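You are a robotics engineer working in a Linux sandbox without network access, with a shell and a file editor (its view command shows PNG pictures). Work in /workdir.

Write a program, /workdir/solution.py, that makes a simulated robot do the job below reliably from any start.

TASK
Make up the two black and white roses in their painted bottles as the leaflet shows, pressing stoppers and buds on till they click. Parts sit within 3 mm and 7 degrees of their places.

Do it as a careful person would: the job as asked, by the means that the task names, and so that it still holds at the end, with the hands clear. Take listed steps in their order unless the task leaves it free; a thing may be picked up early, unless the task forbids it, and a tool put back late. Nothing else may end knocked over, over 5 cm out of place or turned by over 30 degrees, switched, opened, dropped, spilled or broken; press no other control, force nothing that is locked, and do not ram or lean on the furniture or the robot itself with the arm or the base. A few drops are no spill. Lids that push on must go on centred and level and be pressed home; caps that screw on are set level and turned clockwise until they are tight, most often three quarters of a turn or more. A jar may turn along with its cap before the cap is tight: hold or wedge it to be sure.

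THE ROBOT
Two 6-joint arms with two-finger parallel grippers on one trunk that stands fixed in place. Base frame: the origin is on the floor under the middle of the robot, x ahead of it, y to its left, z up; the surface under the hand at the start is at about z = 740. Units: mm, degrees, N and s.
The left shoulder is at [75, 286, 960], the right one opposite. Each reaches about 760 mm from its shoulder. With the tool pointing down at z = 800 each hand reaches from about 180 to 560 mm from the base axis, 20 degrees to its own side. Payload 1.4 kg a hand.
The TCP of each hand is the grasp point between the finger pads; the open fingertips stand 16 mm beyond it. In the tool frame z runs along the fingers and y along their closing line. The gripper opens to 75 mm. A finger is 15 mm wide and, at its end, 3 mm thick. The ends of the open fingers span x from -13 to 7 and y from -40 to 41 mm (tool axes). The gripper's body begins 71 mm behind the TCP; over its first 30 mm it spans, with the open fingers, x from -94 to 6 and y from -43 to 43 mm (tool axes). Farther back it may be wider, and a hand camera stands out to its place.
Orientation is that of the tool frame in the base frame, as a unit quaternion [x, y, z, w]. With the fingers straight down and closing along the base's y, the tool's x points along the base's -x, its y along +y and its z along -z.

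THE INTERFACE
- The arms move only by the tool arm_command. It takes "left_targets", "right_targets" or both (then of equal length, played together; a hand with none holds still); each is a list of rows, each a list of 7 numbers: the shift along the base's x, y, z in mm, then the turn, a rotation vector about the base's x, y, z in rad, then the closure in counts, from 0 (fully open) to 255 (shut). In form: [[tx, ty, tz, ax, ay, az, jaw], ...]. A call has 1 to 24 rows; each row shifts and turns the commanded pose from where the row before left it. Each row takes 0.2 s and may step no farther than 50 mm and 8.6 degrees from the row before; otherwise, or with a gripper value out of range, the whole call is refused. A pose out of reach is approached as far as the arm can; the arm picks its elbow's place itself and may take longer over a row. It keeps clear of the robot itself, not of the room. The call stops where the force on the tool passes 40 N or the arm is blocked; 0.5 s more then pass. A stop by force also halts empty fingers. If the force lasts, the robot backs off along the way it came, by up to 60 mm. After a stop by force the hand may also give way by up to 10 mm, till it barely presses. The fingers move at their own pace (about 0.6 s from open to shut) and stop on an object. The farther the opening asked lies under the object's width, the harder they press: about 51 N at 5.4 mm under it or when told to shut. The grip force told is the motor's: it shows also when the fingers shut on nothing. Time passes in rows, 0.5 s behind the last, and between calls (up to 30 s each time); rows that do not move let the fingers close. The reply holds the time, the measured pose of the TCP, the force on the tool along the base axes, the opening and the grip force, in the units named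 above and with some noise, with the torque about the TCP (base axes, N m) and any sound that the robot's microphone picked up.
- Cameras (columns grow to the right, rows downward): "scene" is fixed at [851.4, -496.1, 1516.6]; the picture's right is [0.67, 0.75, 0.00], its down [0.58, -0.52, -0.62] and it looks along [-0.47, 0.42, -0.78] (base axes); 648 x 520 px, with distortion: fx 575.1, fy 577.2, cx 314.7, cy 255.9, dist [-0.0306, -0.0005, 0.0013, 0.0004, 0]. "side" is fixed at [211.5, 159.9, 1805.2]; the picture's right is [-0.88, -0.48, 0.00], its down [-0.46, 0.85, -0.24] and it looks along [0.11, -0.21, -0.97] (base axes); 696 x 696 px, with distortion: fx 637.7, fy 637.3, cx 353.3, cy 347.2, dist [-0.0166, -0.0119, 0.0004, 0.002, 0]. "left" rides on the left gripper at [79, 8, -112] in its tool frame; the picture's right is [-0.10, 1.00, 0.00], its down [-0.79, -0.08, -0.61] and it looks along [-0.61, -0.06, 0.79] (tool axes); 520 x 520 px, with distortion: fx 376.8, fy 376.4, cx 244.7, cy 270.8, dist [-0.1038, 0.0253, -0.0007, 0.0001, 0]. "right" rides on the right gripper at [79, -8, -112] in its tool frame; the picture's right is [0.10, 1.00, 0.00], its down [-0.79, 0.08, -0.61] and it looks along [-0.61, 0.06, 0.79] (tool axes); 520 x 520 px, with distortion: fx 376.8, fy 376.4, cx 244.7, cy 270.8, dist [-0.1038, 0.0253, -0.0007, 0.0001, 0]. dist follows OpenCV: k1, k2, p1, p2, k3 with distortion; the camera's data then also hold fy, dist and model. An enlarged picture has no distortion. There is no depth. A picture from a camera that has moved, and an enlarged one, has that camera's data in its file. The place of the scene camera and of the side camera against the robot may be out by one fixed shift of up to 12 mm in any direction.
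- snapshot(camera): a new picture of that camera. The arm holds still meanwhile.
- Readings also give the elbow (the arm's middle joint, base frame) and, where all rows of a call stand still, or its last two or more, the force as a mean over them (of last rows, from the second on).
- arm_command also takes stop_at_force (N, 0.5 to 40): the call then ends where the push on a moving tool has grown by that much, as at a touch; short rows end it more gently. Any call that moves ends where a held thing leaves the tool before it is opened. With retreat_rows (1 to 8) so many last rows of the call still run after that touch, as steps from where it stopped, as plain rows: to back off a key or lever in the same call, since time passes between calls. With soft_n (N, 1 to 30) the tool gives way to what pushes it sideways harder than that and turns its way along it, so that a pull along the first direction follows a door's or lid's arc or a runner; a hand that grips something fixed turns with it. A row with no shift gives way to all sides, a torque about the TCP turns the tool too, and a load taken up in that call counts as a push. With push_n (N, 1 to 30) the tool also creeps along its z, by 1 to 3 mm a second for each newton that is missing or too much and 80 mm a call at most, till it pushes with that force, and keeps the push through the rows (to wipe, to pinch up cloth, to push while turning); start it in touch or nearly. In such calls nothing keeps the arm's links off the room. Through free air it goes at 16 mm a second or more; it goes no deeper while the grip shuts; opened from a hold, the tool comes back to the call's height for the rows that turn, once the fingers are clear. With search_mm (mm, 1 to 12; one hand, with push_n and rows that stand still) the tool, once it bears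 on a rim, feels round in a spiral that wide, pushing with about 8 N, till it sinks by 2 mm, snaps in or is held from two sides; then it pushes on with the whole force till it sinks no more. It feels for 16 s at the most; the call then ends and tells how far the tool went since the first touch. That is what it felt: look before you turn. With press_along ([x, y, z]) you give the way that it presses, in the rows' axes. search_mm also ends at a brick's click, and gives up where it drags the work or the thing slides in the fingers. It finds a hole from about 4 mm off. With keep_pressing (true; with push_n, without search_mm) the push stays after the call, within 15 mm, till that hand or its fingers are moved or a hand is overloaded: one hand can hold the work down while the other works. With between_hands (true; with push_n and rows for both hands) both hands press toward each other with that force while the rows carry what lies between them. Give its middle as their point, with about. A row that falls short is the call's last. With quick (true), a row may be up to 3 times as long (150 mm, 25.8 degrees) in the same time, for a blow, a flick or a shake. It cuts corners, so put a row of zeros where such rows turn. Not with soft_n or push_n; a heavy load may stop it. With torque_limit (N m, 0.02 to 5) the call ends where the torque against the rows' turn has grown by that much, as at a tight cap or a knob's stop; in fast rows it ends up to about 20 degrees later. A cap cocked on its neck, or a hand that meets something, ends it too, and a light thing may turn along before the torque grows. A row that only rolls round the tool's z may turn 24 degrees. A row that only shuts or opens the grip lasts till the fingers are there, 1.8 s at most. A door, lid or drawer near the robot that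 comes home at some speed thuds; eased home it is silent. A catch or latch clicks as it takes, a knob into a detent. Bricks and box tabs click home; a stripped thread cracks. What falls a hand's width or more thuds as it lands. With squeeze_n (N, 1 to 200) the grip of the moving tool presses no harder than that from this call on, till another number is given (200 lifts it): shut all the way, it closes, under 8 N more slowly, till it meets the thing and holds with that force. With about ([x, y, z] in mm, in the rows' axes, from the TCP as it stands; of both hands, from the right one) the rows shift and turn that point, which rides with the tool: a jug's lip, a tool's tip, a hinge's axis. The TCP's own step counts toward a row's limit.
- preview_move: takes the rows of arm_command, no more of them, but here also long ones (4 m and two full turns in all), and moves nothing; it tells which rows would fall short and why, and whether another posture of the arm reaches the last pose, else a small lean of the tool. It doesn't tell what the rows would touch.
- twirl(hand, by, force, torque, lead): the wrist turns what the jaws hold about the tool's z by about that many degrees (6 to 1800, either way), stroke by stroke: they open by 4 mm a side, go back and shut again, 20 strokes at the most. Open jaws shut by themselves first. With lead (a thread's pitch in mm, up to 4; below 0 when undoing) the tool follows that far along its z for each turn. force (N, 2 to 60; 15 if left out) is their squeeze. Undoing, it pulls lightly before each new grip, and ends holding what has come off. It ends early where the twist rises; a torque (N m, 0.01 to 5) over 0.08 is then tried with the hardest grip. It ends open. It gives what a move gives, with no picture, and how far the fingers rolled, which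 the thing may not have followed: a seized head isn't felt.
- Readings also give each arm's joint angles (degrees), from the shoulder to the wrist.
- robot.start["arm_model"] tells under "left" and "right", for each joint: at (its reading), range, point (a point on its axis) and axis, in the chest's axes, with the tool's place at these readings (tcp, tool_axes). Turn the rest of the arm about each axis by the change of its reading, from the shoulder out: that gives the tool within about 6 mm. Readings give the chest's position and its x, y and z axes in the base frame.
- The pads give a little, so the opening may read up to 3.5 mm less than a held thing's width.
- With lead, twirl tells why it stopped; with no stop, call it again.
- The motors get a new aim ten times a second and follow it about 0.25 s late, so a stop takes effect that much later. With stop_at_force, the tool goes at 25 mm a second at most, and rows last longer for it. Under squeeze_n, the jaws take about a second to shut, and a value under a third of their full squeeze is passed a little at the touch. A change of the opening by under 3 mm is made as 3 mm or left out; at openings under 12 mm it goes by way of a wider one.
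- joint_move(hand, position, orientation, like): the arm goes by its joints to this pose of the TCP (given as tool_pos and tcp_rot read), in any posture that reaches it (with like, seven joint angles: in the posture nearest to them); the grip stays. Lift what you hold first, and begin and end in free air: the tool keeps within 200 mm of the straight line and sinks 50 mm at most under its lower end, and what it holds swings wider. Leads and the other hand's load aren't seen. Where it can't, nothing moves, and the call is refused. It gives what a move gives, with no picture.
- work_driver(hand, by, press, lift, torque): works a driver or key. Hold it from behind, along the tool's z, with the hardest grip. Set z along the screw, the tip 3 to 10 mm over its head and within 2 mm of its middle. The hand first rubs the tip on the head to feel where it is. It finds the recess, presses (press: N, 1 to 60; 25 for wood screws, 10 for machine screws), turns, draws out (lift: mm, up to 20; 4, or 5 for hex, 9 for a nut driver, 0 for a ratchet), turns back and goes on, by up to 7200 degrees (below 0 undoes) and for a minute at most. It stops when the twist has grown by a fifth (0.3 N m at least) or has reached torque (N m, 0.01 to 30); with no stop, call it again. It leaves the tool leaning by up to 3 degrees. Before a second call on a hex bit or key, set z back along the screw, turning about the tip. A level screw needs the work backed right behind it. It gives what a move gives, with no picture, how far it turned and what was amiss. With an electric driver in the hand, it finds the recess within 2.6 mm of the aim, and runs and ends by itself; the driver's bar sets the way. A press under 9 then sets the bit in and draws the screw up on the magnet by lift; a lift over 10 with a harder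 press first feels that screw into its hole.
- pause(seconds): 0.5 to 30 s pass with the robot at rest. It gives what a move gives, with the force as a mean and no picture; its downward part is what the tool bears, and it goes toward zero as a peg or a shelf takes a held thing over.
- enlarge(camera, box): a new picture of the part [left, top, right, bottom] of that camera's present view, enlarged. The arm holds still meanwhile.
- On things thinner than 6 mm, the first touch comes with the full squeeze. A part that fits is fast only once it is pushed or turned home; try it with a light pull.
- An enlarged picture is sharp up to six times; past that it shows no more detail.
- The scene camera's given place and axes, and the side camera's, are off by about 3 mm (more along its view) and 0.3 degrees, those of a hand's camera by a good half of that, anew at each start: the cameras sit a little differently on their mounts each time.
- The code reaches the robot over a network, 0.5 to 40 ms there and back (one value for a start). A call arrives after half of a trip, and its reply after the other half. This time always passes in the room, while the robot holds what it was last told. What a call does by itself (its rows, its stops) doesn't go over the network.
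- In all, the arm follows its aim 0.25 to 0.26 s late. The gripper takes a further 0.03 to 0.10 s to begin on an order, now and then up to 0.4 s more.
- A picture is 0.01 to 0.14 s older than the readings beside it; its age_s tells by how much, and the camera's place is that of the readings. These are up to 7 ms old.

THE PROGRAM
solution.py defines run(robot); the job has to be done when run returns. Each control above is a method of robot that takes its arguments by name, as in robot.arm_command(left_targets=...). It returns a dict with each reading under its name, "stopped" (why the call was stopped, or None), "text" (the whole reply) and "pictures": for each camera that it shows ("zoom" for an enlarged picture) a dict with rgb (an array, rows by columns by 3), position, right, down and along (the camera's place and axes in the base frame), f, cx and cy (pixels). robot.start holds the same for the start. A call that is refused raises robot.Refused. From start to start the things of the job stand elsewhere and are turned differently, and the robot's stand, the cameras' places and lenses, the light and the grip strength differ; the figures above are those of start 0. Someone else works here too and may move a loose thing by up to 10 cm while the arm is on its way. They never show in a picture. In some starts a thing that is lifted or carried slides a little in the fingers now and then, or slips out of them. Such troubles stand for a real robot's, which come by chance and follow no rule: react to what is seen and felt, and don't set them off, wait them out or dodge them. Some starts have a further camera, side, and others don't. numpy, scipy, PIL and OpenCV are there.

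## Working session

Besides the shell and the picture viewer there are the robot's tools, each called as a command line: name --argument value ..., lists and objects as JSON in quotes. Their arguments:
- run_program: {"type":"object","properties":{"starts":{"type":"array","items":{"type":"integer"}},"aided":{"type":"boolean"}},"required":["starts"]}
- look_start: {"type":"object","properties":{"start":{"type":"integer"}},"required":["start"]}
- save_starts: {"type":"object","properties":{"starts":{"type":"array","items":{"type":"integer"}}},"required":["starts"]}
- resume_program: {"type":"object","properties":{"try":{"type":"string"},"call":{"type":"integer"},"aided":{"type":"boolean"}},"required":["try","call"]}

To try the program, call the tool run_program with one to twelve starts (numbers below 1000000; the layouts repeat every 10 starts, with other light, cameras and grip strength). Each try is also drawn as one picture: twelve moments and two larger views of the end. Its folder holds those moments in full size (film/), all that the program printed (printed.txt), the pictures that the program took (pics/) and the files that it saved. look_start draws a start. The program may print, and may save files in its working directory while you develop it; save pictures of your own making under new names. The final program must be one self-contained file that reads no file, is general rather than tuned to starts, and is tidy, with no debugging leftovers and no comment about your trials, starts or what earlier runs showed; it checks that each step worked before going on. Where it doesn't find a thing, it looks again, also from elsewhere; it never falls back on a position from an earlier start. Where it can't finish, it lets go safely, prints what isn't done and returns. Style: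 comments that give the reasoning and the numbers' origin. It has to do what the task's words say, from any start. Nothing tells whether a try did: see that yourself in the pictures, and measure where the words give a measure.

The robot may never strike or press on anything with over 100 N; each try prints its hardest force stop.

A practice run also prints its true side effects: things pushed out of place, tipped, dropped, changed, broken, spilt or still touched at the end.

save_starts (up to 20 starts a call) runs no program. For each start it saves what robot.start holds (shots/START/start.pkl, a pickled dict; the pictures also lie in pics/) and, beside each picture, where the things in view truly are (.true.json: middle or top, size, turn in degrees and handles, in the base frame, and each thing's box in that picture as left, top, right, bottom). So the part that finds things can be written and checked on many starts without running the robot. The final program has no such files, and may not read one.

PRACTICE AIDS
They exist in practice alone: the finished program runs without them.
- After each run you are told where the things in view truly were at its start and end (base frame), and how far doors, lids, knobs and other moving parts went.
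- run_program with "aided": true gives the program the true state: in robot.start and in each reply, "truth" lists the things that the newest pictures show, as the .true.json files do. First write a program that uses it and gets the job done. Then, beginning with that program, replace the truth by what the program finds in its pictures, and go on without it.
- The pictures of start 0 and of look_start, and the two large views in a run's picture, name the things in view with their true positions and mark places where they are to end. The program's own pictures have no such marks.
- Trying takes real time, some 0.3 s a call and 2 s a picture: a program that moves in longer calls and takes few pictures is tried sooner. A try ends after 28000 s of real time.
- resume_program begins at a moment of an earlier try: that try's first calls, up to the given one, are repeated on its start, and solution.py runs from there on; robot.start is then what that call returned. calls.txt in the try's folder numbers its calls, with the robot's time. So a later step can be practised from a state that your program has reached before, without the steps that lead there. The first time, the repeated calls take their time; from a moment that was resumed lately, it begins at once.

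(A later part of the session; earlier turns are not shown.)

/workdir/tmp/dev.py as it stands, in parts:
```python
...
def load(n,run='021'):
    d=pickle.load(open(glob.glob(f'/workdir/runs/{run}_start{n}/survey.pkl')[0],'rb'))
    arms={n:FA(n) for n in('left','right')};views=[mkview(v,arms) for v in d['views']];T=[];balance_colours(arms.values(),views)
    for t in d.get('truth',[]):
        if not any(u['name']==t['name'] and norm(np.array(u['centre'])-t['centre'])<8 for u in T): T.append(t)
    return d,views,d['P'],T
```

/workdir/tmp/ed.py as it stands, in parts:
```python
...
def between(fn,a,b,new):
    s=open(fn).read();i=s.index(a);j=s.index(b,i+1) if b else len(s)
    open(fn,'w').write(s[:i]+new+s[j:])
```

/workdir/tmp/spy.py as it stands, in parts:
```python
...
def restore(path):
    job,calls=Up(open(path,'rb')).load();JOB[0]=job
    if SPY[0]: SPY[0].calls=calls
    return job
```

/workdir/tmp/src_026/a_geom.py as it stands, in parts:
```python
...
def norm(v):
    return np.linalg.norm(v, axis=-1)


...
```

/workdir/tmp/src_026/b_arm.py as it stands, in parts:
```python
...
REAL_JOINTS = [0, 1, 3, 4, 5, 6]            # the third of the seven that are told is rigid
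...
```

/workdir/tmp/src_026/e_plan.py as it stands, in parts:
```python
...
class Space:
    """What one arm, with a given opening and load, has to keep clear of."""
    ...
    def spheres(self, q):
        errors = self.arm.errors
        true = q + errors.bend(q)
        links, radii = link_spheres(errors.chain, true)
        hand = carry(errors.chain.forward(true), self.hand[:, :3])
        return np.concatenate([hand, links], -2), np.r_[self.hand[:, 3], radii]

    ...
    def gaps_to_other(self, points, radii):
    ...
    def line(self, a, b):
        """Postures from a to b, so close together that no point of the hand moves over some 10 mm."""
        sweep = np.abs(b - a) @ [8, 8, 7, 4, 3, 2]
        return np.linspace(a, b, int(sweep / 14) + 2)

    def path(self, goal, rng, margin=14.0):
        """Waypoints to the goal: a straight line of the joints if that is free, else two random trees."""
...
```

```bash
cd /workdir && cat src/l_grip.py; sed -n 1,200p src/m_work.py
```

```text
# --------------------------------------------------------------------------------------
# Choosing a grip. Thousands of random ones are sifted by reach and by clearance.
# --------------------------------------------------------------------------------------

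HOVER = 14.0        # mm over its hole or the stem's tip at which a part is first looked at
LET_GO = 6.0        # mm by which the fingers open to let go
LIFT = 45.0         # mm by which a part is raised from the bench before it is carried


def backed(T, distance):
    """Tool poses drawn back along the fingers."""
    return shifted(T, -distance * T[..., :3, 2])


class Plan:
    """How one arm takes a part and where it lets go of it.

    grasp: the tool in the part's frame.  opening: of the fingers as they come.  goal: the part's
    pose at the end.  drop: how far above its place it must be let go for the fingers to stay
    clear; None if it is only set aside, to be gripped anew.
    """

    def __init__(self, cost, arm, hold, grasp, opening, goal, drop=None):
        self.cost, self.arm, self.hold, self.grasp = cost, arm, hold, grasp
        self.opening, self.goal, self.drop = opening, goal, drop


class Planner:
    """Plans for one part on the bench as it stands."""

    def __init__(self, bench, part, arms, rng):
        self.bench, self.arms, self.part, self.kind, self.rng = bench, arms, part, part.kind, rng
        self.solids = bench.solids([part])
        self.floors = [solid for solid in self.solids if solid.high[2] < BOARD_TOP + 3]
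        self.things = [solid for solid in self.solids if solid not in self.floors]

    @cached_property
    def later(self):
        """The planner for the time when the part's turn has come."""
        return Planner(*self.bench.when_due(self.part), self.arms, self.rng)

    @staticmethod
    def strain(arm, poses):
        """A cost for little room at the joints' ends, which corrections need; inf out of reach."""
        q = arm.errors.joints(poses)
        room = np.minimum(q - np.maximum(arm.limits[:, 0], [-180, -180, 45, -180, 0, -180]), arm.limits[:, 1] - q).min(-1)
        return np.where(Space(arm, []).within_limits(q), np.maximum(18 - room, 0), np.inf)

    @staticmethod
    def gaps(arm, poses, solids, opening):
        q = arm.errors.joints(poses)
        return Space(arm, solids, gap=opening).gaps(q.reshape(-1, 6), 12.0).reshape(q.shape[:-1])

    def access(self, arm, poses, opening):
        """A cost for little room round the fingers as they come to tool poses; inf if there is none."""
        room, height = np.zeros(len(poses)), self.gaps(arm, poses, self.floors, opening)
        rows = np.flatnonzero(height > 0.5)
        way = [backed(poses[rows], d) for d in (0, 8, 20, 45, 70)] + [shifted(poses[rows], d * Z) for d in (20, LIFT)]
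        room[rows] = self.gaps(arm, np.stack(way), self.things, opening).min(0)
        return np.where(room > 1, 40 / np.maximum(room, 1) + 12 / np.maximum(height, 0.5), np.inf)

    def takes(self, arm, hold, T, grasps, costs, enough):
        """The rows of the grasps that work on the part at T, with their openings and costs."""
        picks = T @ grasps
        costs = costs + 0.7 * self.strain(arm, picks) + 0.1 * angle(picks[:, :3, 2], -Z)
        order = np.argsort(costs)[:np.isfinite(costs).sum()]
        beside = [hull for n, hull in enumerate(self.kind.hulls) if n != hold.hull]
        found = np.zeros((0, 3))
        # In a tight spot the fingers open less, and may brush a leaf of the part itself.
        for spare, tested, room in ((16, 4 * enough, 1), (16, 12 * enough, 1), (7, 40 * enough, -2)):
            rows, opening = np.setdiff1d(order[:tested], found[:, 0]), min(hold.width + spare, OPEN)
            for hulls, gap, need in ((beside, hold.width, room), (beside, opening, room), ([self.kind.hulls[hold.hull]], opening, 2)):
                hand = hand_spheres(gap, arm.side)
                rows = rows[clearance(hulls, carry(grasps[rows], hand[:, :3]), hand[:, 3]) > need]
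            totals = costs[rows] + self.access(arm, picks[rows], opening) + 16 - spare
            found = np.vstack([found, np.c_[rows, np.full(len(rows), opening), totals][np.isfinite(totals)]])
            if len(found) >= enough:
                break
        return found[:, 0].astype(int), found[:, 1], found[:, 2]

    def placings(self, arm, hold, grasps, costs, T=None):
        """Plans that bring the part to its place: from the pose T, or as it is held if there is none."""
        travel = self.bench.travel(self.part)
        step = {PLATE: 0, SPRIG: 180}.get(self.kind, 1)         # between the turns that it may have
        goals = self.bench.place_of(self.part) @ pose(about(Z, step * self.rng.integers(360, size=len(grasps))))
        places = goals @ grasps
        costs = costs + 1.5 * self.strain(arm, np.stack([places, shifted(places, (travel + HOVER) * Z)])).sum(0)
        if T is None:
            rows = np.argsort(costs)[:min(np.isfinite(costs).sum(), 150)]
            openings, costs, need = 0 * rows, costs[rows], -0.5
        else:
            (rows, openings, costs), need = self.takes(arm, hold, T, grasps, costs, 40), 1
        heights, opening = np.r_[0.5:14:2, np.linspace(15, travel + HOVER, 2 + int(travel / 12))], hold.width + LET_GO
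        clear = self.gaps(arm, shifted(places[rows], heights[:, None, None] * Z), self.solids, opening) > need
        drops = heights[np.argmax(np.logical_and.accumulate(clear[::-1])[::-1], 0)]
        leaving = np.stack([backed(shifted(places[rows], drops[:, None] * Z), d) for d in (8, 20, 45)])
        good = clear[-1] & (drops < min(travel - 6, 13 - need)) & (self.gaps(arm, leaving, self.solids, opening).min(0) > need - 0.5)
        good &= (drops < 1) | (self.kind not in PRESSED)
        return [Plan(costs[i] + 1.2 * drops[i], arm, hold, grasps[rows[i]], openings[i], goals[rows[i]], drops[i])
                for i in np.flatnonzero(good)]

    def direct(self, T):
        """The best plan that takes the part from T straight to its place, or None."""
        plans = [plan for hold, arm in itertools.product(self.kind.holds, self.arms)
                 for plan in self.placings(arm, hold, *hold.grasps(self.rng, 6000, False), T)]
        return min(plans, key=lambda plan: plan.cost, default=None)

    def set_downs(self, arm, hold, grasps, openings, costs):
        """Plans that leave the part, held by one of the grasps, at rest on a free spot of the board."""
        rng, count = self.rng, 12000
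        rests = np.vstack([-Z, self.kind.rests])
        # The fingers have to come from above, and lie about level with each other.
        odds = (grasps[:, :3, 2] @ rests.T > 0.35) * np.exp(-(grasps[:, :3, 1] @ rests.T / 0.2) ** 2) + 1e-9
        odds[:, 0] *= 5
        which, rest = np.unravel_index(rng.choice(odds.size, count, p=odds.ravel() / odds.sum()), odds.shape)
        downs = rests[rest]
        R = about(Z, rng.uniform(0, 360, count)) @ swing(downs, -Z)
        spots = rng.uniform([-95, 150, 0.8], [110, 320, 0.8], (count, 3))        # beside the roses, on the board
        spots[::2, 1] *= -1
        spots = carry(self.bench.board, spots)
        spots -= R @ self.kind.shape.middle * [1, 1, 0] + np.outer((R[:, 2] @ self.kind.rim.T).min(1), Z)
        goals = pose(R, spots)
        puts = goals @ grasps[which]
        costs = costs[which] + 0.7 * self.strain(arm, puts) + 0.1 * angle(puts[:, :3, 2], -Z)
        # The more room it has there, the more ways there are to grip it.
        rows = np.flatnonzero(np.isfinite(costs))
        room = clearance([solid for solid in self.things if solid.high[2] > BOARD_TOP], carry(goals[rows], self.kind.skin), 0.0)
        costs[rows] += np.where(room > 8, 30 - room, np.inf)
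        plans = []
        for upright in (True, False):
            own = np.where((R[:, 2, 2] > 0.99) == upright, costs + rng.uniform(0, 15, count), np.inf)
            rows = np.argsort(own)[:min(np.isfinite(own).sum(), 200)]
            totals = costs[rows] + self.access(arm, puts[rows], hold.width + LET_GO)
            plans += [Plan(total, arm, hold, grasps[which[row]], openings[which[row]], goals[row])
                      for row, total in zip(rows, totals) if total < np.inf][:12]
        return plans

    def best_set_down(self, plans):
        """The plan after which the part is easiest to put in its place, or else nearest upright."""
        plans.sort(key=lambda plan: plan.cost + 0.2 * angle(plan.goal[:3, 2], Z))
        scored = []
        for plan in plans[:24]:
            after = self.later.direct(plan.goal)
            scored.append((plan.cost + (after.cost if after else 200 + angle(plan.goal[:3, 2], Z)), plan))
            if sum(score < 200 for score, _ in scored) >= 3:
                break
        if not scored:
            raise Trouble("no grip reaches the %s" % self.part)
        return min(scored, key=lambda entry: entry[0])[1]

    def grips(self):
        """For each arm and hold, the grasps of any pitch that reach the part, their openings and costs."""
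        for hold, arm in itertools.product(self.kind.holds, self.arms):
            grasps, costs = hold.grasps(self.rng, 30000, True)
            rows, openings, costs = self.takes(arm, hold, self.part.T, grasps, costs, 150)
            if len(rows):
                yield arm, hold, grasps[rows], openings, costs

    def choice(self):
        return max((len(grasps) for _, _, grasps, _, _ in self.grips()), default=0)

    def will_be_shut_in(self):
        """Whether the roses will bar nearly all grasps by the time that the part's turn has come."""
        if norm(self.part.middle - self.bench.base.middle) > 230:
            return False
        later = self.later.choice()
        return later < 25 and self.choice() > 3 * later + 10

    def plan(self):
        part, due = self.part, self.bench.is_due(self.part)
        if self.kind is SLEEVE:
            # Its ends are alike: whichever suits better is the top.
            ends = [(self.later.direct(T), T) for T in (part.T, part.T @ SLEEVE.end_over_end)]
            part.T = min(ends, key=lambda end: end[0].cost if end[0] else 999 - end[1][2, 2])[1]
        return due and self.direct(part.T) or self.best_set_down([plan for grips in self.grips() for plan in self.set_downs(*grips)])

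    def onward(self, arm, hold, to_place):
        """A plan for the part as the arm now holds it."""
        grasps = np.tile(inv(self.part.grip), (400, 1, 1))
        plans = self.placings(arm, hold, grasps, np.zeros(400)) if to_place and self.bench.is_due(self.part) else []
        if plans:
            return min(plans, key=lambda plan: plan.cost)
        return self.best_set_down(self.set_downs(arm, hold, grasps[:1], [0], np.zeros(1)))


# --------------------------------------------------------------------------------------
# The work: looking, taking a part, putting it in its place and checking it there.
# --------------------------------------------------------------------------------------

POISE = 2.5         # mm over its hole or the stem's tip at which a part is finally lined up
PRESS_FIT = 6.0     # mm over its place at which a stopper or a bud is still loose


class Job:
    def __init__(self, robot):
        self.robot = robot
        self.arms = [Arm(robot, "left"), Arm(robot, "right")]
        for arm, other in (self.arms, self.arms[::-1]):
            arm.other = other
        self.bench = Bench()
        self.rng = np.random.default_rng(0)
        self.plan = None
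        self.stale = False          # whether the base may have been moved since it was last found

    # ---- moving about ----

    def space(self, arm, others_way=()):
        other, solids = arm.other, self.bench.solids() + [LOW_GROUND]
        if other.held:
            solids += [hull.at(other.tool @ other.held.grip) for hull in other.held.kind.hulls]
        load = carry(arm.held.grip, arm.held.kind.skin) if arm.held else None
        return Space(arm, solids, other, load=load, others_way=others_way)

    def move(self, arm, q, rest=4):
        arm.trim()
        if arm.calls > 40:
            arm.take_up()
        for margin in (14, 25, 25):
            if arm.go(self.space(arm).path(q, self.rng, margin), rest):
                return
        raise Trouble("the %s arm is stopped on its way" % arm.name)

    def park(self, arm):
        if not arm.parked:
            try:
                self.move(arm, PARKED, 0)
            except Trouble:
                if arm.other.held:
                    raise
                # The other arm may be what shuts it in.
                self.move(arm.other, PARKED, 0)
                self.move(arm, PARKED, 0)

    def back_off(self, arm):
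        """Draw an empty hand back, or raise a full one, till it is in free air."""
        across, _, along = arm.tool[:3, :3].T
        ways = [Z] if arm.held else unit([-along, across - along, -across - along, across, -across, Z])
        poses = shifted(arm.tool, np.arange(0, 130, 8)[:, None, None] * ways)
        gaps = self.space(arm).gaps(arm.errors.joints(poses).reshape(-1, 6)).reshape(poses.shape[:2])
        if arm.held:
            gaps[0] = min(gaps[0], gaps[gaps > -50].min(initial=0))      # its load may be in a hole or on the stem
        free = np.logical_and.accumulate(gaps > np.minimum(gaps[0], 3) - 1)
        best = np.unravel_index(np.argmax(np.where(free, np.minimum(gaps, 12), -99)), gaps.shape)
        if best[0]:
            arm.glide(poses[best])

    # ---- looking ----

    def look(self, arm, point=None, width=None):
        view = arm.look(point, width)
        view.screens += arm.other.solids()
        return view

    def watch(self, arm, targets, rate, others_way=()):
        """Take a hand to where its camera sees the targets: for each of some things, points in it.
        rate gives a cost to each direction from which it might look."""
        middle, other = np.vstack(list(targets.values())).mean(0), arm.other
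        arm.trim()
        q, cameras = arm.vantages(np.tile(middle, (8000, 1)), (180, 380), self.rng)
        space = self.space(arm, others_way)
        valid = space.within_limits(q)
        q, eyes = q[valid], cameras[valid, :3, 3]
        costs = rate(unit(eyes - middle)) + 0.07 * norm(eyes - middle) + 0.04 * np.abs(q - arm.q).max(1)
        order = np.argsort(costs)[:1200]
        order = order[space.gaps(q[order]) > 16][:80]
        screens = {*self.bench.screens(), *targets, self.bench.leaflet, *other.solids()}
        centres, radii = Space(other, []).spheres(other.q)
        for i in order:
            for thing, points in targets.items():
                costs[i] += 60 * np.any([screen.hides(eyes[i], points) for screen in screens - {thing}], 0).mean()
            offsets = centres[radii > 13] - eyes[i]
            in_line = norm(np.cross(offsets, unit(middle - eyes[i]))) < radii[radii > 13]
            costs[i] += 80 * (in_line & (norm(offsets) < norm(middle - eyes[i]))).any()
        for i in sorted(order, key=costs.__getitem__)[:4]:
            try:
                return self.move(arm, q[i])
            except Trouble:
                continue
        raise Trouble("the %s hand finds no place to look from" % arm.name)

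    def first_look(self):
        """Survey the bench, calibrate both arms on it and find everything."""
        bench = self.bench
        for arm in self.arms:
            arm.take_up()
        # The base is rich in features that both hands can see, and it is where exactness counts.
        views = survey(self.arms, UNSEEN, 19, bench.base.last_seen, self.rng)
        points = adjust(self.arms, views, feature_tracks(views))
        balance_colours(self.arms, views)
        for view in views:
            view.doubt = 0.4
        find_base(bench.base, views)
        bench.board, bench.leaflet = bench.base.T, find_leaflet(points)
        find_parts(bench, views, bench.parts)
        note("survey", views=views, points=points)

    def search(self, part):
        """Survey the bench anew, from other places, for a part that is not where it was. True if found."""
        bench = self.bench
        for arm in self.arms:
            arm.trim()
        views = survey(self.arms, bench.solids() + UNSEEN[:1], 15, part.last_seen, self.rng)
        before, self.stale = bench.base.T, False
        find_base(bench.base, views)
        for other in bench.parts:
            if other.done:
                other.T = bench.base.T @ inv(before) @ other.T
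        find_parts(bench, views, [other for other in bench.parts if not other.done])
        note("survey", views=views, missing=str([str(p) for p in bench.parts if p.T is None]))
        return part.T is not None

    def lost(self, part):
        part.last_seen, part.T = part.middle, None
        return Trouble("the %s is not where it should be" % part)

    def inspect(self, part):
        """Look at a loose part closely, from several sides."""
        arm = self.arms[int(part.middle[1] < 0)]
        self.park(arm.other)
        ways = [[-0.6, 1, 1.3], [-0.6, -1, 1.3]]
        if part.kind is BUD:
            # Only its ends, a hole and a spiral, tell clearly which way it lies.
            ways = [Z, part.T[:3, 2] + 0.6 * Z, 0.6 * Z - part.T[:3, 2]]
        views = []
        for way in ways:
            self.watch(arm, {part: carry(part.T, part.kind.skin[:8])}, lambda sights: 0.8 * angle(sights, way))
            views.append(self.look(arm, part.middle, 2 * part.shape.radius + 30))
        ends = [np.eye(4), BUD.end_over_end] if part.kind is BUD else [np.eye(4)]
        tries = [Part(part.kind, part.colour, part.T @ end) for end in ends]
        for guess in tries:
            fit_part(guess, views, self.bench.screens([part]), 2.5)
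        best = max(tries, key=lambda guess: guess.support)
        note("inspect", best, *views, support=[guess.support for guess in tries], moved=best.middle - part.middle, tilt=angle(best.T[:3, 2], Z))
        if best.support < FOUND:
            raise self.lost(part)
        part.T = best.T

    # ---- taking ----

    def approach(self, arm, part, grasp, opening):
        """Bring the fingers to a pose on the part, looking once more on the way."""
        self.park(arm.other)
        arm.set_gap(opening, 0)
        ways = arm.errors.joints(backed(part.T @ grasp, np.arange(45, 140, 10)[:, None]))
        self.move(arm, ways[np.argmax(np.minimum(self.space(arm).gaps(ways), 10))])
        before = part.T
        view = self.look(arm, part.middle, 2 * part.shape.radius + 25)
        fit([part], [view], [loose([2, 2, 0.7], 2, 4)], self.bench.screens([part]), reach=5)
        note("approach", part, view, support=part.support, seen=part.seen, moved=step_to(before, part.T))
        if part.support < 0.8 * FOUND and part.seen[0] > 0.15:
            part.T = before
            raise self.lost(part)
        arm.glide(backed(part.T @ grasp, 2), 2)
        arm.settle(part.T @ grasp, 10 * Z, 1.0, tries=10)
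        note("at grasp", miss=step_to(arm.tool, part.T @ grasp))

    def take(self, part, plan):
        arm, width = plan.arm, plan.hold.width
        self.approach(arm, part, plan.grasp, plan.opening)
        arm.set_gap(0, 8, squeeze_n=part.kind.squeeze)
        note("shut", gap=arm.gap, grip=arm.grip)
        if not 0.75 * width - 1.5 < arm.gap < width + 3:
            arm.set_gap(plan.opening)
            raise Trouble("the fingers did not close on the %s" % part)
        arm.held, arm.held_gap, part.grip = part, arm.gap, inv(arm.tool) @ part.T
        # The fingers centre the part and square it to their pads.
        spot, axis = carry(part.grip, np.mean(plan.hold.heights) * Z), part.grip[:3, 2]
        part.grip = pose(swing(axis, axis * [1, 0, 1]), spot * [1, 0, 1]) @ shifted(part.grip, -spot)
        # One that did not sit right in its place has to come all the way out of it.
        inside = self.bench.is_due(part) and norm(step_to(self.mouth_pose(part), part.T)[:2]) < 8
        arm.glide(shifted(arm.tool, (HOVER + self.depth(arm, part) if inside else LIFT) * Z))

    @staticmethod
    def grip_spread(arm):
        """Between flat pads a part can slide, and swing about the closing line, more than anything else."""
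        axes = block_diag(*[arm.tool[:3, :3]] * 2)
        return axes @ np.diag(np.array([2.5, 1, 2.5, 2, 6, 2]) ** 2) @ axes.T

    def check_grip(self, arm):
        """See how the part lies in the fingers. False if it cannot be made out."""
        part, tool = arm.held, arm.tool
        part.T = tool @ part.grip
        view = self.look(arm, part.middle, 2 * part.shape.radius + 30)
```

```bash
cd /workdir && sed -n 200,540p src/m_work.py
```

```text
        view = self.look(arm, part.middle, 2 * part.shape.radius + 30)
        view.doubt = 0.3
        tries = []
        slides = np.arange(0, max(0.6 * part.kind.length, 20), 8)
        for slide, swung in [*itertools.product(slides, [0]), *itertools.product((0, 8), (20, -20, 40, -40))]:
            slid = pose(about(Y, swung), (TIP - 5) * Z - slide * tool[2, :3]) @ pose(p=(5 - TIP) * Z)
            tries.append(Body(part.shape, tool @ slid @ part.grip, part.tint))
            fit(tries[-1:], [view], [self.grip_spread(arm)], reach=6)
            if tries[0].support > 0.5:
                break
        best = max(tries, key=lambda body: body.support + 0.08 * (body is tries[0]))
        moved = step_to(part.grip, inv(tool) @ best.T)
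        if best.support > 0.8 * FOUND:
            part.T, part.grip = best.T, inv(tool) @ best.T
        note("grip", part, view, support=[tries[0].support, best.support], seen=best.seen, moved=moved, gap=arm.gap)
        return best.support > 0.8 * FOUND

    def let_go(self, arm, at):
        """Leave the part at that pose. The fingers open as far as gives them most room on both sides."""
        arm.relax()
        part, arm.held, least = arm.held, None, min(self.plan.hold.width + LET_GO, OPEN)
        things = [solid for solid in self.bench.solids() if solid.high[2] > BOARD_TOP + 3]
        for _ in range(3):
            arm.set_gap(least)
            if arm.gap > least - 2.5:
                break
            # They have met the petals round them from within, so they have to let go higher up.
            arm.set_gap(arm.held_gap)
            arm.settle(shifted(arm.tool, 3.5 * Z), 10 * Z, 1.0, tries=6)
        part.T, part.grip = at, None
        way = backed(arm.tool, np.array([0, 8, 20, 40])[:, None])
        wider = itertools.takewhile(lambda gap: gap <= OPEN and Planner.gaps(arm, way[:1], things, gap)[0] > 2,
                                    least + np.array([4, 9, 15]))
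        best = max([least, *wider], key=lambda gap: Planner.gaps(arm, way, things + part.solids(), gap).min())
        if best > least:
            arm.set_gap(best)
        arm.glide(way[-1])
        self.back_off(arm)

    def set_aside(self, arm, plan, height=0.0):
        part = arm.held
        goal = shifted(plan.goal @ inv(part.grip), height * Z)
        self.park(arm.other)
        self.move(arm, arm.errors.joints(shifted(goal, LIFT * Z)), 0)
        arm.glide(shifted(goal, 1 * Z), 2)
        arm.settle(goal, part.grip[:3, 3], (3, 3, 1), tries=6)
        self.let_go(arm, plan.goal)

    # ---- putting in place ----

    def mouth_pose(self, part):
        """The pose nearest to its present one in which the part's foot is just at its hole's mouth."""
        place = self.bench.place_of(part)
        R = swing(part.T[:3, 2], place[:3, 2]) @ part.T[:3, :3]
        if part.kind.period == 180:
            R = place[:3, :3] @ about(Z, 0 if R[:, 0] @ place[:3, 0] > 0 else 180)
        return pose(R, carry(place, self.bench.travel(part) * Z))

    def seated_pose(self, part):
        return shifted(self.mouth_pose(part), -self.bench.travel(part) * part.host.T[:3, 2])

    def compare(self, part, views, spread, scales):
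        """Fit a part and its host to the same views, allowing more and more error till their edges are met.

        The first view is the working hand's and the last the onlooker's. The host stays where it is
        known to be, so whatever it seems to have moved is an error of the arms. Returns the part's
        pose, corrections for the two arms, and which views show the part and which the host.
        """
        host = part.host
        # The stem ends up hidden in the petals, but the last part on it tells where it is.
        things = [part, host] + [top for top in self.bench.parts if top.done and top.host is host and host.kind is STEM][-1:]
        own = loose(2, 0.3, 0.6) if host.kind is BASE else loose(2.5, 0.6, 0.01)
        tied = len(things) - 1
        fits = []
        for scale in scales:
            bodies = [Body(thing.shape, thing.T, thing.tint) for thing in things]
            for view in views:
                view.doubt = 0.15 if view is views[0] else 3 * scale
            hosts = np.kron(np.ones((tied, tied)), scale ** 2 * own) + np.kron(np.diag(range(tied)), loose(0.5, 1, 4))
            slips = fit(bodies, views, [scale ** 2 * spread, hosts], self.bench.screens(things), reach=3 + 5 * scale, starts=14)
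            supports, seen = np.array([(body.supports, body.seen) for body in bodies]).transpose(1, 0, 2)
            fits.append(((supports * np.minimum(seen, 0.2)).sum() * 0.9 ** len(fits), bodies, slips, supports, seen))
            if not ((supports < FOUND) & (seen > 0.1)).any():
                break
        _, bodies, slips, supports, seen = max(fits, key=lambda entry: entry[0])
        back = host.T @ inv(bodies[1].T)
        shown = (supports > FOUND) & (seen > 0.04)
        note("compare", part, *views, bodies=bodies, support=supports, seen=seen, fits=len(fits), moved=step_to(part.T, bodies[0].T),
             host=step_to(*(shifted(T, T[:3, :3] @ (part.seat[:3, 3] + self.bench.travel(part) * Z)) for T in (host.T, bodies[1].T))), slip=slips[-1])
        return back @ bodies[0].T, (back, back @ pose(p=-slips[-1])), shown[0], shown[1:].any(0)

    def adopt(self, arm, part, T, corrections):
        for looker, correction in zip((arm, arm.other), corrections):
            looker.trim(correction)
        part.T = T
        if arm.held:
            part.grip = inv(arm.tool) @ T

    def triangulate(self, arm, part, targets, frame, spread, slope, others_way=()):
        """Find a part against its host, the other hand looking on from as many places as it takes
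        till two views from differing sides show both. frame: the middle and width of the pictures."""
        others, good = [], [carry(arm.tool @ arm.errors.mount, 0 * Z)]
        for _ in range(4):
            sides = unit((np.reshape(good, (-1, 3)) - frame[0]) * [1, 1, 0])

            def rate(ways):
                cost = 60 * ((unit(ways * [1, 1, 0]) @ sides.T) ** 2).sum(1) + 0.3 * np.abs(90 - angle(ways, Z) - slope)
                return cost + sum(50 * np.exp(-angle(ways, view.eye - frame[0]) / 20) for view in others)

            self.watch(arm.other, targets, rate, others_way)
            others.append(self.look(arm.other, *frame))
            views = [self.look(arm, *frame), *others]
            T, corrections, shows_part, shows_host = self.compare(part, views, spread, (1, 2))
            good = [view.eye for view, both in zip(views, shows_part & shows_host) if both]
            if any(30 < angle(*((np.array(pair) - frame[0]) * [1, 1, 0])) < 150 for pair in itertools.combinations(good, 2)):
                return self.adopt(arm, part, T, corrections)
            if len(others) > 1 and not shows_part.any():
                break
        self.stale |= not shows_host.any()
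        raise Trouble("the %s cannot be made out against the %s" % (part, part.host))

    def frame(self, arm, part):
        """The middle and width of pictures that show a held part and the mouth under it."""
        part.T = arm.tool @ part.grip
        mouth, top = self.mouth_pose(part)[:3, 3], carry(part.T, min(part.kind.length, 45) * Z)
        low = mouth - (20 if part.host.kind is STEM else 14) * Z
        return (top + low) / 2, max(norm(top - low) + 16, np.ptp(part.shape.vertices[:, :2]) + 20)

    def hover(self, arm, part, plan):
        """Hold the part a little over its hole or the stem's tip, and measure where it is."""
        arm.take_up()
        frame = self.frame(arm, part)
        mouth = self.mouth_pose(part)[:3, 3]
        depths = [1, 3, 6] if part.host.kind is STEM else [-1]
        targets = {part: carry(part.T, np.outer([1, 6], Z)), part.host: mouth - np.outer(depths, Z)}
        way = arm.line_to(plan.goal @ inv(part.grip), spacing=35)
        self.triangulate(arm, part, targets, frame, self.grip_spread(arm), 35 if part.host.kind is BASE else 22, way)

    def line_up(self, arm, part, depth, play):
        """Poise the part so that a dip takes it through the middle of the ledge at that depth."""
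        within = max(0.22, 0.35 * play)
        turned_within = np.array((1, 1, 0.4) if part.kind is PLATE else (1.3, 1.3, 2.0))
        poise = 1.6 if depth else POISE
        for attempt in range(5):
            ledge = shifted(self.mouth_pose(part), -depth * Z)
            down = arm.effect(ledge[:3, 3])[:3, 1]
            goal = shifted(ledge, poise * down / down[2]) @ inv(part.grip)
            if norm(step_to(arm.tool, goal)[:3]) > 8:
                arm.glide(shifted(goal, 3 * Z), 1)
            ok = arm.settle(goal, part.grip[:3, 3], (within, within, 0.45 * poise), turned_within, down)
            arm.play([], 2)
            note("settled", ok=ok, miss=step_to(goal @ part.grip, arm.tool @ part.grip))
            frame = self.frame(arm, part)
            views = [self.look(looker, *frame) for looker in (arm, arm.other)]
            T, corrections, shows_part, _ = self.compare(part, views, self.grip_spread(arm), (0.2, 1))
            if not shows_part.any():
                return False
            self.adopt(arm, part, T, corrections)
            miss = step_to(shifted(self.mouth_pose(part), -depth * Z), part.T)
            note("lined", miss=miss, aim=miss[:3] - down * miss[2] / down[2])
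            # A dip that fails does no harm, so the demands are eased from one look to the next.
            aimed = miss[2] < poise + 2 and norm(miss[:3] - down * miss[2] / down[2]) < 1.4 * within + 0.13 * attempt
            if miss[2] < -1.5 or aimed and (np.abs(miss[3:]) < (1.4 + 0.25 * attempt) * turned_within).all():
                return True
        return False

    def depth(self, arm, part):
        """How far a held part has gone in."""
        part.T = arm.tool @ part.grip
        return self.mouth_pose(part)[2, 3] - part.T[2, 3]

    def enter(self, arm, part):
        """Work the part past each ledge. A light dip shows whether it is over the hole."""
        for depth, play in part.kind.ledges:
            beyond, dips = 4.5 if depth == part.kind.ledges[-1][0] else 2.8, 5 if play < 1 else 2
            while self.depth(arm, part) < depth + 0.55 * beyond:
                if not dips or not self.line_up(arm, part, depth, play):
                    return False
                arm.dip(part.grip[:3, 3], depth + beyond - self.depth(arm, part))
                note("dipped", force=arm.force, off=step_to(self.mouth_pose(part), part.T), passed=self.depth(arm, part) > depth + 0.55 * beyond)
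                arm.relax()
                dips -= 1
        return True

    def lower(self, arm, part, drop):
        """Run the part down to so far above its place, in steps short enough to do no harm if it jams."""
        axis, mouth = part.host.T[:3, 2], self.mouth_pose(part)
        end, stalls = self.bench.travel(part) - drop, 0
        while (depth := self.depth(arm, part)) < end - 2.5:
            arm.glide(shifted(mouth, -min(depth + 16, end) * axis) @ inv(part.grip), 2, spacing=4)
            note("down", force=arm.force, off=step_to(shifted(mouth, -min(depth + 16, end) * axis), arm.tool @ part.grip))
            if self.depth(arm, part) < min(depth + 6, end - 2.5):
                stalls += 1
                if stalls > 3:
                    return False
                arm.settle(shifted(mouth, (1 - self.depth(arm, part)) * axis) @ inv(part.grip), part.grip[:3, 3], (0.5, 0.5, 2), (1, 1, 2), tries=6)
                arm.dip(part.grip[:3, 3], min(4, end - self.depth(arm, part)))
        return True

    def press(self, arm, part):
        """Press a stopper or a bud home while it is still in the fingers. The click ends this."""
        self.park(arm.other)
        arm.set_gap(0, 5, squeeze_n=200)
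        arm.held_gap = arm.gap
        for _ in range(3):
            seat = self.seated_pose(part)
            height = np.clip(self.bench.travel(part) - self.depth(arm, part) + 1, 0, PRESS_FIT)
            arm.settle(shifted(seat, height * Z) @ inv(part.grip), part.grip[:3, 3], (0.7, 0.7, 1.5), (1.3, 1.3, 3), tries=8)
            arm.dip(part.grip[:3, 3], self.bench.travel(part) - self.depth(arm, part) + 1.5)
            note("landed", off=step_to(seat, arm.tool @ part.grip), gap=arm.gap)
            arm.push_down(seat[:3, 3] + part.kind.length / 4 * Z, 34)
            note("pressed", off=step_to(seat, arm.tool @ part.grip), gap=arm.gap)

    def put_in(self, arm, part, plan):
        """Bring a held part to its place and let go of it there. True if it clicked."""
        above = shifted(plan.goal, (self.bench.travel(part) + HOVER) * Z)
        # Where petals stand round the fingers, it is let go a little higher than need be.
        drop, clicked = PRESS_FIT if part.kind in PRESSED else plan.drop + 1.5 * (plan.drop > 1), False
        self.park(arm.other)
        self.move(arm, arm.errors.joints(above @ inv(part.grip)))
        part.pressing = part.kind in PRESSED
        try:
            for _ in range(3):
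                self.hover(arm, part, plan)
                if self.enter(arm, part) and self.lower(arm, part, drop):
                    break
                arm.glide(shifted(self.mouth_pose(part), HOVER * Z) @ inv(part.grip))
            else:
                raise Trouble("the %s would not go in" % part)
            if part.pressing:
                self.press(arm, part)
        except Click:
            clicked = True
            note("click", off=step_to(self.seated_pose(part), arm.tool @ part.grip), force=arm.force, gap=arm.gap)
        finally:
            part.pressing = False
        part.T = arm.tool @ part.grip
        self.let_go(arm, self.seated_pose(part))
        return clicked

    def check(self, arm, part):
        """See from two sides that the part sits in its place."""
        frame = part.middle, 2 * part.shape.radius + 50
        try:
            self.triangulate(arm, part, {part: carry(part.T, part.kind.skin[:10])}, frame, loose([2.5, 2.5, 3.5], 3, 6), 35)
        except Trouble:
            raise self.lost(part) from None
        miss = step_to(self.seated_pose(part), part.T)
        note("check", part, off=miss, tilt=angle(part.T[:3, 2], Z))
        if norm(miss[:3]) > 3.5 or norm(miss[3:]) > 6:
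            raise Trouble("the %s does not sit right" % part)

    # ---- the whole of one part ----

    def planner(self, part):
        return Planner(self.bench, part, self.arms, self.rng)

    def advance(self, part):
        """Take the part one stage further; it is done when it sits in its place."""
        note("attempt", part)
        for arm in self.arms:
            self.back_off(arm)
        arm = next((arm for arm in self.arms if arm.held), None)
        fresh = arm is None
        if fresh:
            if (part.T is None or self.stale) and not self.search(part):
                raise Trouble("the %s is not in sight" % part)
            self.inspect(part)
            self.plan = self.planner(part).plan()
            arm = self.plan.arm
            note("plan", part, arm=arm.name, pitch=np.degrees(np.arctan2(self.plan.grasp[2, 0], -self.plan.grasp[2, 2])), width=self.plan.hold.width, opening=self.plan.opening, drop=self.plan.drop, cost=self.plan.cost, goal=self.plan.goal[:3, 3], tilt=angle(self.plan.goal[:3, 2], Z))
            self.take(part, self.plan)
        part = arm.held
        known = self.check_grip(arm)
        slid = step_to(inv(self.plan.grasp), part.grip)
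        if not (fresh and known and norm(slid[:3]) < 4 and norm(slid[3:]) < 8):
            self.plan = self.planner(part).onward(arm, self.plan.hold, known and fresh)
            note("replan", drop=self.plan.drop, cost=self.plan.cost, goal=self.plan.goal[:3, 3], slid=slid)
        if self.plan.drop is None:
            return self.set_aside(arm, self.plan, 0 if known else 8)
        clicked = self.put_in(arm, part, self.plan)
        seated = part.T
        try:
            self.check(arm, part)
        except Trouble:
            # A click tells that it is home. So does its lying nowhere about, if the petals hide it.
            if not clicked and (part.T is not None or part.host.kind is not STEM or self.search(part)):
                raise
            part.T = seated
        part.done = True

    def persist(self, step, goal_met, attempts=10):
        """Repeat a step, through whatever goes wrong, till its goal is met. False if it never is."""
        for attempt in range(attempts + 1):
            try:
                if goal_met():
                    return True
                if attempt < attempts:
                    step()
            except (Trouble, self.robot.Refused, ValueError) as mishap:      # the last: a fit that degenerates
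                print("Trying again:", mishap)
                note("TROUBLE", what=repr(mishap), where=str([f.name + str(f.lineno) for f in traceback.extract_tb(mishap.__traceback__)][1:]))
        return False

    def hands_free(self):
        return not any(arm.held for arm in self.arms)

    def work(self):
        """Do all that can be done, in the leaflet's order."""
        bench = self.bench
        if not self.persist(self.first_look, lambda: bench.board is not None, 3):
            return
        for part in bench.parts[1:] * (not bench.parts[0].done):
            self.persist(lambda: self.advance(part),
                         lambda: self.hands_free() and (part.T is None or not self.planner(part).will_be_shut_in()), 4)
        for part in bench.parts:
            if not self.persist(lambda: self.advance(part), lambda: part.done):
                return

    def withdraw(self):
        """Put down whatever is still held, and take both hands well away."""
        for arm in self.arms:
            self.back_off(arm)
        for arm in self.arms:
            if arm.held:
                self.check_grip(arm)
                self.set_aside(arm, self.planner(arm.held).onward(arm, self.plan.hold, False))
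        for arm in self.arms:
            self.park(arm)


def run(robot):
    job = Job(robot)
    try:
        job.work()
    finally:
        if job.bench.board is not None:
            job.persist(job.withdraw, lambda: job.hands_free() and all(arm.parked for arm in job.arms), 4)
        undone = [str(part) for part in job.bench.parts if not part.done]
        print("Not in place: " + ", ".join(undone) if undone else "Both roses are made up.")
```

```bash
cd /workdir && cat build.sh tmp/spy.py tmp/e11.py tmp/dev.py tmp/ed.py tmp/lg.sh tmp/t1.py tmp/tp.py; ls runs | tail -15
```

```text
#!/bin/bash
# usage: build.sh [experiment file]  -> solution.py ; always also writes tmp/lib.py for offline work
cd /workdir
cat src/[a-p]_*.py > tmp/lib.py
if [ -n "$1" ]; then cat tmp/lib.py "$@" > solution.py; else cp tmp/lib.py solution.py; fi
python3 -m py_compile solution.py


import pickle,time
class Spy:
    def __init__(s,robot):
        s.r=robot;s.start=robot.start;s.Refused=robot.Refused;s.calls=0;s.truth={};s.log=[];s.clock=0
        s.note(robot.start)
    def note(s,rep):
        for t in rep.get('truth') or []: s.truth[(t['name'],tuple(t.get('centre',())))]=t
        s.latest=rep.get('truth') or getattr(s,'latest',[]);s.clock=rep.get('clock',s.clock)
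    def __getattr__(s,n):
        f=getattr(s.r,n)
        def g(**k):
            rep=f(**k);s.calls+=1;s.note(rep);s.log.append((n,k,{a:b for a,b in rep.items() if a!='pictures'}));return rep
        return g
def vd(v): return dict(rgb=v.rgb,K=v.K,T=v.T,arm=v.arm.name,q=v.q,screens=[s.corners for s in v.screens])
def dump(arms,views,name,**kw):
    pickle.dump(dict(start={k:v for k,v in arms[0].robot.start.items()},views=[vd(v) for v in views],**kw),open(name,'wb'))
import io,os,sys,traceback,copy
NOTES=[];SPY=[None];SHOTS=[0]
def overlay(view,bodies,others):
    im=(255*(view.rgb/255.)**.7).astype(np.uint8).copy()
    for b,c in zip(bodies,((255,0,0),(0,255,255),(255,255,0))):
        if b is None or b.T is None: continue
        P,_=b.outline(view,[o for o in others if o is not b and o is not None and o.T is not None],260)
        for x,y in view.project(P+getattr(view,'slips',{}).get(id(b.shape),0))[0]: cv2.circle(im,(int(x*16),int(y*16)),10,c,-1,16,4)
    return im
TR=[0]
def note(tag,*things,**kw):
    if tag=='slip':
        things[1].__dict__.setdefault('slips',{})[id(things[0].shape)]=things[2];return
    if tag=='survey':
        vs=kw.pop('views');P=kw.pop('points',None)
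        if SPY[0]:
            job=JOB[0];dump(job.arms,vs,'survey.pkl' if P is not None else 'survey%d.pkl'%SPY[0].calls,errs=[a.errors.values for a in job.arms],P=P,truth=list(SPY[0].truth.values()))
    if tag=='lump' and SPY[0]: return
    if tag=='attempt' and SPY[0]: checkpoint(JOB[0])
    if tag=='TROUBLE':
        TR[0]+=1
        if TR[0]>globals().get('MAXT',99): open('log.txt','a').write('%d TROUBLE %s\n'%(SPY[0].calls,kw));raise KeyboardInterrupt('too many troubles')
    bodies=kw.pop('bodies',None)
    views=[v for v in things if isinstance(v,View)];parts=[p for p in things if isinstance(p,Part)]
    s=SPY[0];line='%4d %6.1f %s %s '%(s.calls if s else 0,s.clock if s else 0,tag,' '.join(map(str,parts)))
    for k,v in kw.items():
        line+='%s=%s '%(k,v if isinstance(v,(str,bool,np.bool_)) or v is None else str(np.round(np.asarray(v,float),2 if k in('support','seen') else 1).tolist()).replace(' ',''))
    if views and s:
        os.makedirs('ov',exist_ok=True);SHOTS[0]+=1;line+='#%d'%SHOTS[0]
        b=bodies or parts[:1];rest=[p for p in JOB[0].bench.parts if p.done and p is not parts[0].host and all(p.shape is not c.shape for c in b)]
        ims=[cv2.resize(overlay(v,b,b+rest),(520,520)) for v in views]
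        cv2.imwrite('ov/%03d.jpg'%SHOTS[0],np.hstack(ims)[...,::-1])
        job=JOB[0]
        pickle.dump(dict(tag=tag,views=[vd(v) for v in views],part=job.bench.parts.index(parts[0]) if parts and parts[0] in job.bench.parts else None,
            T=[p.T for p in [job.bench.base]+job.bench.parts],tools=[a.tool for a in job.arms],bodies=[c.T for c in b],done=[p.done for p in job.bench.parts]),open('ov/%03d.pkl'%SHOTS[0],'wb'))
    if s: open('log.txt','a').write(line+'\n')
    else: print(line)
JOB=[None]
class Pk(pickle.Pickler):
    def persistent_id(s,o):
        if isinstance(o,Spy) or type(o).__name__=="Fake": return 'robot'
        if isinstance(o,type) and globals().get(o.__name__) is o: return 'G'+o.__name__
        if isinstance(o,(Kind,Shape)):
            for n,v in globals().items():
                if v is o: return 'G'+n
                if isinstance(v,Kind) and v.shape is o: return 'S'+n
        if isinstance(o,View): return 'none'
class Up(pickle.Unpickler):
    def persistent_load(s,p): return SPY[0] if p=='robot' else None if p=='none' else globals()[p[1:]] if p[0]=='G' else globals()[p[1:]].shape
def checkpoint(job):
    os.makedirs('ck',exist_ok=True);Pk(open('ck/%d.pkl'%SPY[0].calls,'wb')).dump((job,SPY[0].calls))
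def restore(path):
    job,calls=Up(open(path,'rb')).load();JOB[0]=job
    if SPY[0]: SPY[0].calls=calls
    return job
RESUME=None;MAXT=9
_run=run;_init=Job.__init__
def _new(self,robot):
    if RESUME: self.__dict__.update(restore(RESUME).__dict__)
    else: _init(self,robot)
    JOB[0]=self
Job.__init__=_new
def run(robot):
    robot=SPY[0]=Spy(robot)
    try:
        _run(robot)
        print('calls',robot.calls,'clock',robot.clock)
    except BaseException as e:
        print(type(e).__name__,e,[f.name+str(f.lineno) for f in traceback.extract_tb(e.__traceback__)],robot.calls)
        tb=e.__traceback__
        while tb.tb_next: tb=tb.tb_next
        open('locals.txt','w').write('\n'.join('%s=%s'%(k,str(v)[:300]) for k,v in tb.tb_frame.f_locals.items()))
    pickle.dump(robot.log,open('calls.pkl','wb'))
import os,sys,glob;os.environ['OPENBLAS_NUM_THREADS']='1'
exec(compile(open('/workdir/solution.py').read(),'/workdir/solution.py','exec'))
np.set_printoptions(precision=2,suppress=True,linewidth=200)
def last(s='*',n=0): return sorted(glob.glob(f'/workdir/runs/*_start{s}'))[-1-n]
class Fake:
    def __init__(s,start): s.start=start
class FA:
    def __init__(s,name): s.name=name;s.q=s.slack=None;s.balance=np.ones(3)
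    def solids(s): return []
def mkview(d,arms):
    v=View(dict(rgb=d['rgb'],f=d['K'][0,0],fy=d['K'][1,1],cx=d['K'][0,2],cy=d['K'][1,2]),d['T'],arms[d['arm']])
    v.q=d['q'];v.screens=[Solid(c) for c in d['screens']]
    return v
def sheet(ims,fn='a.png',cols=3):
    ims=list(ims)
    while len(ims)%cols: ims.append(ims[0]*0)
    cv2.imwrite('/workdir/tmp/'+fn,np.vstack([np.hstack(ims[i:i+cols]) for i in range(0,len(ims),cols)])[...,::-1])
def load(n,run='021'):
    d=pickle.load(open(glob.glob(f'/workdir/runs/{run}_start{n}/survey.pkl')[0],'rb'))
    arms={n:FA(n) for n in('left','right')};views=[mkview(v,arms) for v in d['views']];T=[];balance_colours(arms.values(),views)
    for t in d.get('truth',[]):
        if not any(u['name']==t['name'] and norm(np.array(u['centre'])-t['centre'])<8 for u in T): T.append(t)
    return d,views,d['P'],T
def sub(fn,*pairs):
    s=open(fn).read()
    for a,b in zip(pairs[::2],pairs[1::2]):
        assert a in s,(fn,a)
        s=s.replace(a,b)
    open(fn,'w').write(s)
def between(fn,a,b,new):
    s=open(fn).read();i=s.index(a);j=s.index(b,i+1) if b else len(s)
    open(fn,'w').write(s[:i]+new+s[j:])
#!/bin/bash
# lg.sh start from to : log lines by call number, shortened
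d=$(ls -d /workdir/runs/*_start$1 | tail -1)
awk -v a=$2 -v b=$3 '$1>=a && $1<=b' $d/log.txt | grep -v -E "${4:- push }" | sed -E 's/^ *([0-9]+) +[0-9.]+ /\1 /; s/-0\.0([],])/0\1/g; s/\.0([], ])/\1/g; s/([[,=-])0\./\1./g; s/(black|white|green|pink|blue) //; s/support=/S/; s/seen=/V/; s/  / /g' | cut -c1-${5:-230}
from dev import *
job=restore('../runs/026_start53/ck/236.pkl');l,r=job.arms
L=pickle.load(open('../runs/026_start53/calls.pkl','rb'))
Q=lambda i,h:np.array(L[i-1][2][h+'_joint angles'])[REAL_JOINTS]
l.q=Q(233,'left');print(l.gap,r.gap)
line=np.linspace(Q(233,'right'),Q(234,'right'),8)
S=Space(r,[],l);p,rad=S.spheres(line);c,s=S.other
d=norm(p[:,:,None]-c)-rad[:,None]-s
print('planner',S.gaps(line));print('all spheres',d.min((1,2)))
i,j=np.unravel_index(d[-1].argmin(),d[-1].shape);print(i,j,len(rad),p[-1,i],rad[i],c[j],s[j])
# all runs: least true gap between the arms at call ends, and shoves of the idle arm
for dd in sorted(glob.glob('../runs/026_*')):
    job=restore(sorted(glob.glob(dd+'/ck/*.pkl'))[0]);l,r=job.arms;L=pickle.load(open(dd+'/calls.pkl','rb'));out=[];prev=None;m=[]
    for i,(n,k,rp) in enumerate(L):
        if 'left_joint angles' not in rp: continue
        for a in(l,r): a.q=np.array(rp[a.name+'_joint angles'])[REAL_JOINTS];a.gap=rp[a.name+'_finger_gap']
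        if prev is not None and n=='arm_command':
            idle='left' if 'right_targets' in k else 'right';sh=norm(np.array(rp[idle+'_tool_pos'])-prev[idle+'_tool_pos'])
            if sh>3 and i>100: out.append((i+1,round(sh)))
            if len(k.get('left_targets') or k.get('right_targets'))>6:
                p,rad=Space(r,[],gap=r.gap).spheres(r.q);c,s=Space(l,[],gap=l.gap).spheres(l.q);m.append(((norm(p[:,None]-c)-rad[:,None]-s).min(),i+1))
        prev=rp
    print(dd[-2:],'shoves',out,'closest',[(round(a),b) for a,b in sorted(m)[:4]])
from dev import *
import dev; dev.note=lambda *a,**k:None
def mkjob(n):
    d,V,P,T=load(n);job=Job(Fake(d['start']))
    for a,e in zip(job.arms,d['errs']): a.errors=Errors(a.side,a.given_mount,e[:33]);a.q=PARKED.copy()
    b=job.bench;Ts=pickle.load(open(f'found{n}.pkl','rb'))
    for p,t in zip([b.base]+b.parts,Ts): p.T=t
    b.leaflet=find_leaflet(P);b.board=b.base.T;b.clutter=[Solid(c.clip(None,780)) for c in Ts[-1] if c[:,0].min()>235]
    return job
def pitch(pl): return np.degrees(np.arctan2(pl.grasp[2,0],-pl.grasp[2,2]))
def chain(job,p):
    s=[];T0=p.T
    for k in range(5):
        try: pl=job.planner(p).plan()
        except Trouble: return '[NONE %s %s]'%(p,'>'.join(s))
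        if pl.drop is None: s.append('%s%d(t%d)'%(pl.arm.name[0],pitch(pl),angle(pl.goal[:3,2],Z)));p.T=pl.goal
        else: return '>'.join(s+['%s%d$%d'%(pl.arm.name[0],pitch(pl),pl.cost)])
    return '[LOOP %s %s]'%(p,'>'.join(s))
if __name__=='__main__':
  for n in sys.argv[1:]:
    job=mkjob(n);b=job.bench;out=[];t=time.time()
    for p in b.parts:
        T0=p.T
        for flip in ((0,1) if p.kind is BUD else (0,)):
            if flip: p.T=T0@BUD.end_over_end
            out.append(chain(job,p))
        p.T=b.place_of(p);p.done=True
    print(n,'%.0fs'%(time.time()-t),' '.join(out),flush=True)
025_start57
025_start58
025_start59
026_start53
026_start56
026_start60
026_start61
026_start62
026_start63
026_start64
026_start65
026_start66
026_start67
026_start68
026_start69
```

```bash
cd /workdir && python3 - <<'E'
import sys;sys.path.insert(0,'tmp')
from ed import *
between('src/e_plan.py','    def gaps_to_other','    def line(self',
'''    def gaps_to_other(self, points, radii):
        # The controller demands some 30 mm more between the arms than these spheres need, so every
        # third of the small ones will do.
        centres, sizes = self.other
        own, others = ((r > 13) | (np.arange(len(r)) % 3 == 0) for r in (radii, sizes))
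        others &= ((centres > points.min((0, 1)) - 150) & (centres < points.max((0, 1)) + 150)).all(1)
        points, radii, centres, sizes = points[:, own], radii[own], centres[others], sizes[others]
        square = (points ** 2).sum(-1)[..., None] + (centres ** 2).sum(-1) - 2 * points @ centres.T
        return (np.sqrt(np.maximum(square, 0)) - sizes - radii[:, None]).min((1, 2), initial=np.inf) - 30

''')
E
./build.sh tmp/spy.py tmp/e11.py; cd tmp; cat > t2.py <<'E'
from dev import *
# at each recorded two-arm look: true gap (all spheres) and the new planner gap
for dd in sorted(glob.glob('../runs/026_*')):
    job=restore(sorted(glob.glob(dd+'/ck/*.pkl'))[0]);l,r=job.arms;L=pickle.load(open(dd+'/calls.pkl','rb'));m=[]
    for i,(n,k,rp) in enumerate(L):
        if n!='enlarge' or i<100: continue
        rp=next(x[2] for x in L[i::-1] if 'left_joint angles' in x[2])
        for a in(l,r): a.q=np.array(rp[a.name+'_joint angles'])[REAL_JOINTS];a.gap=rp[a.name+'_finger_gap']
        S=Space(r,[],l,gap=r.gap);p,rad=S.spheres(r.q[None]);c,s=S.other
        m.append(((norm(p[0][:,None]-c)-rad[:,None]-s).min(),S.gaps_to_other(p,rad)+30))
    m=np.array(m);m=m[m[:,0]<140]
    print(dd[-2:],len(m),np.percentile(m[:,0],[0,5,20,50]),'thin-full',(m[:,1]-m[:,0]).max())
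E
python3 t2.py
```

```text
Traceback (most recent call last):
  File "/workdir/tmp/t2.py", line 11, in <module>
    m=np.array(m);m=m[m[:,0]<140]
ValueError: setting an array element with a sequence. The requested array has an inhomogeneous shape after 2 dimensions. The detected shape was (261, 2) + inhomogeneous part.
```

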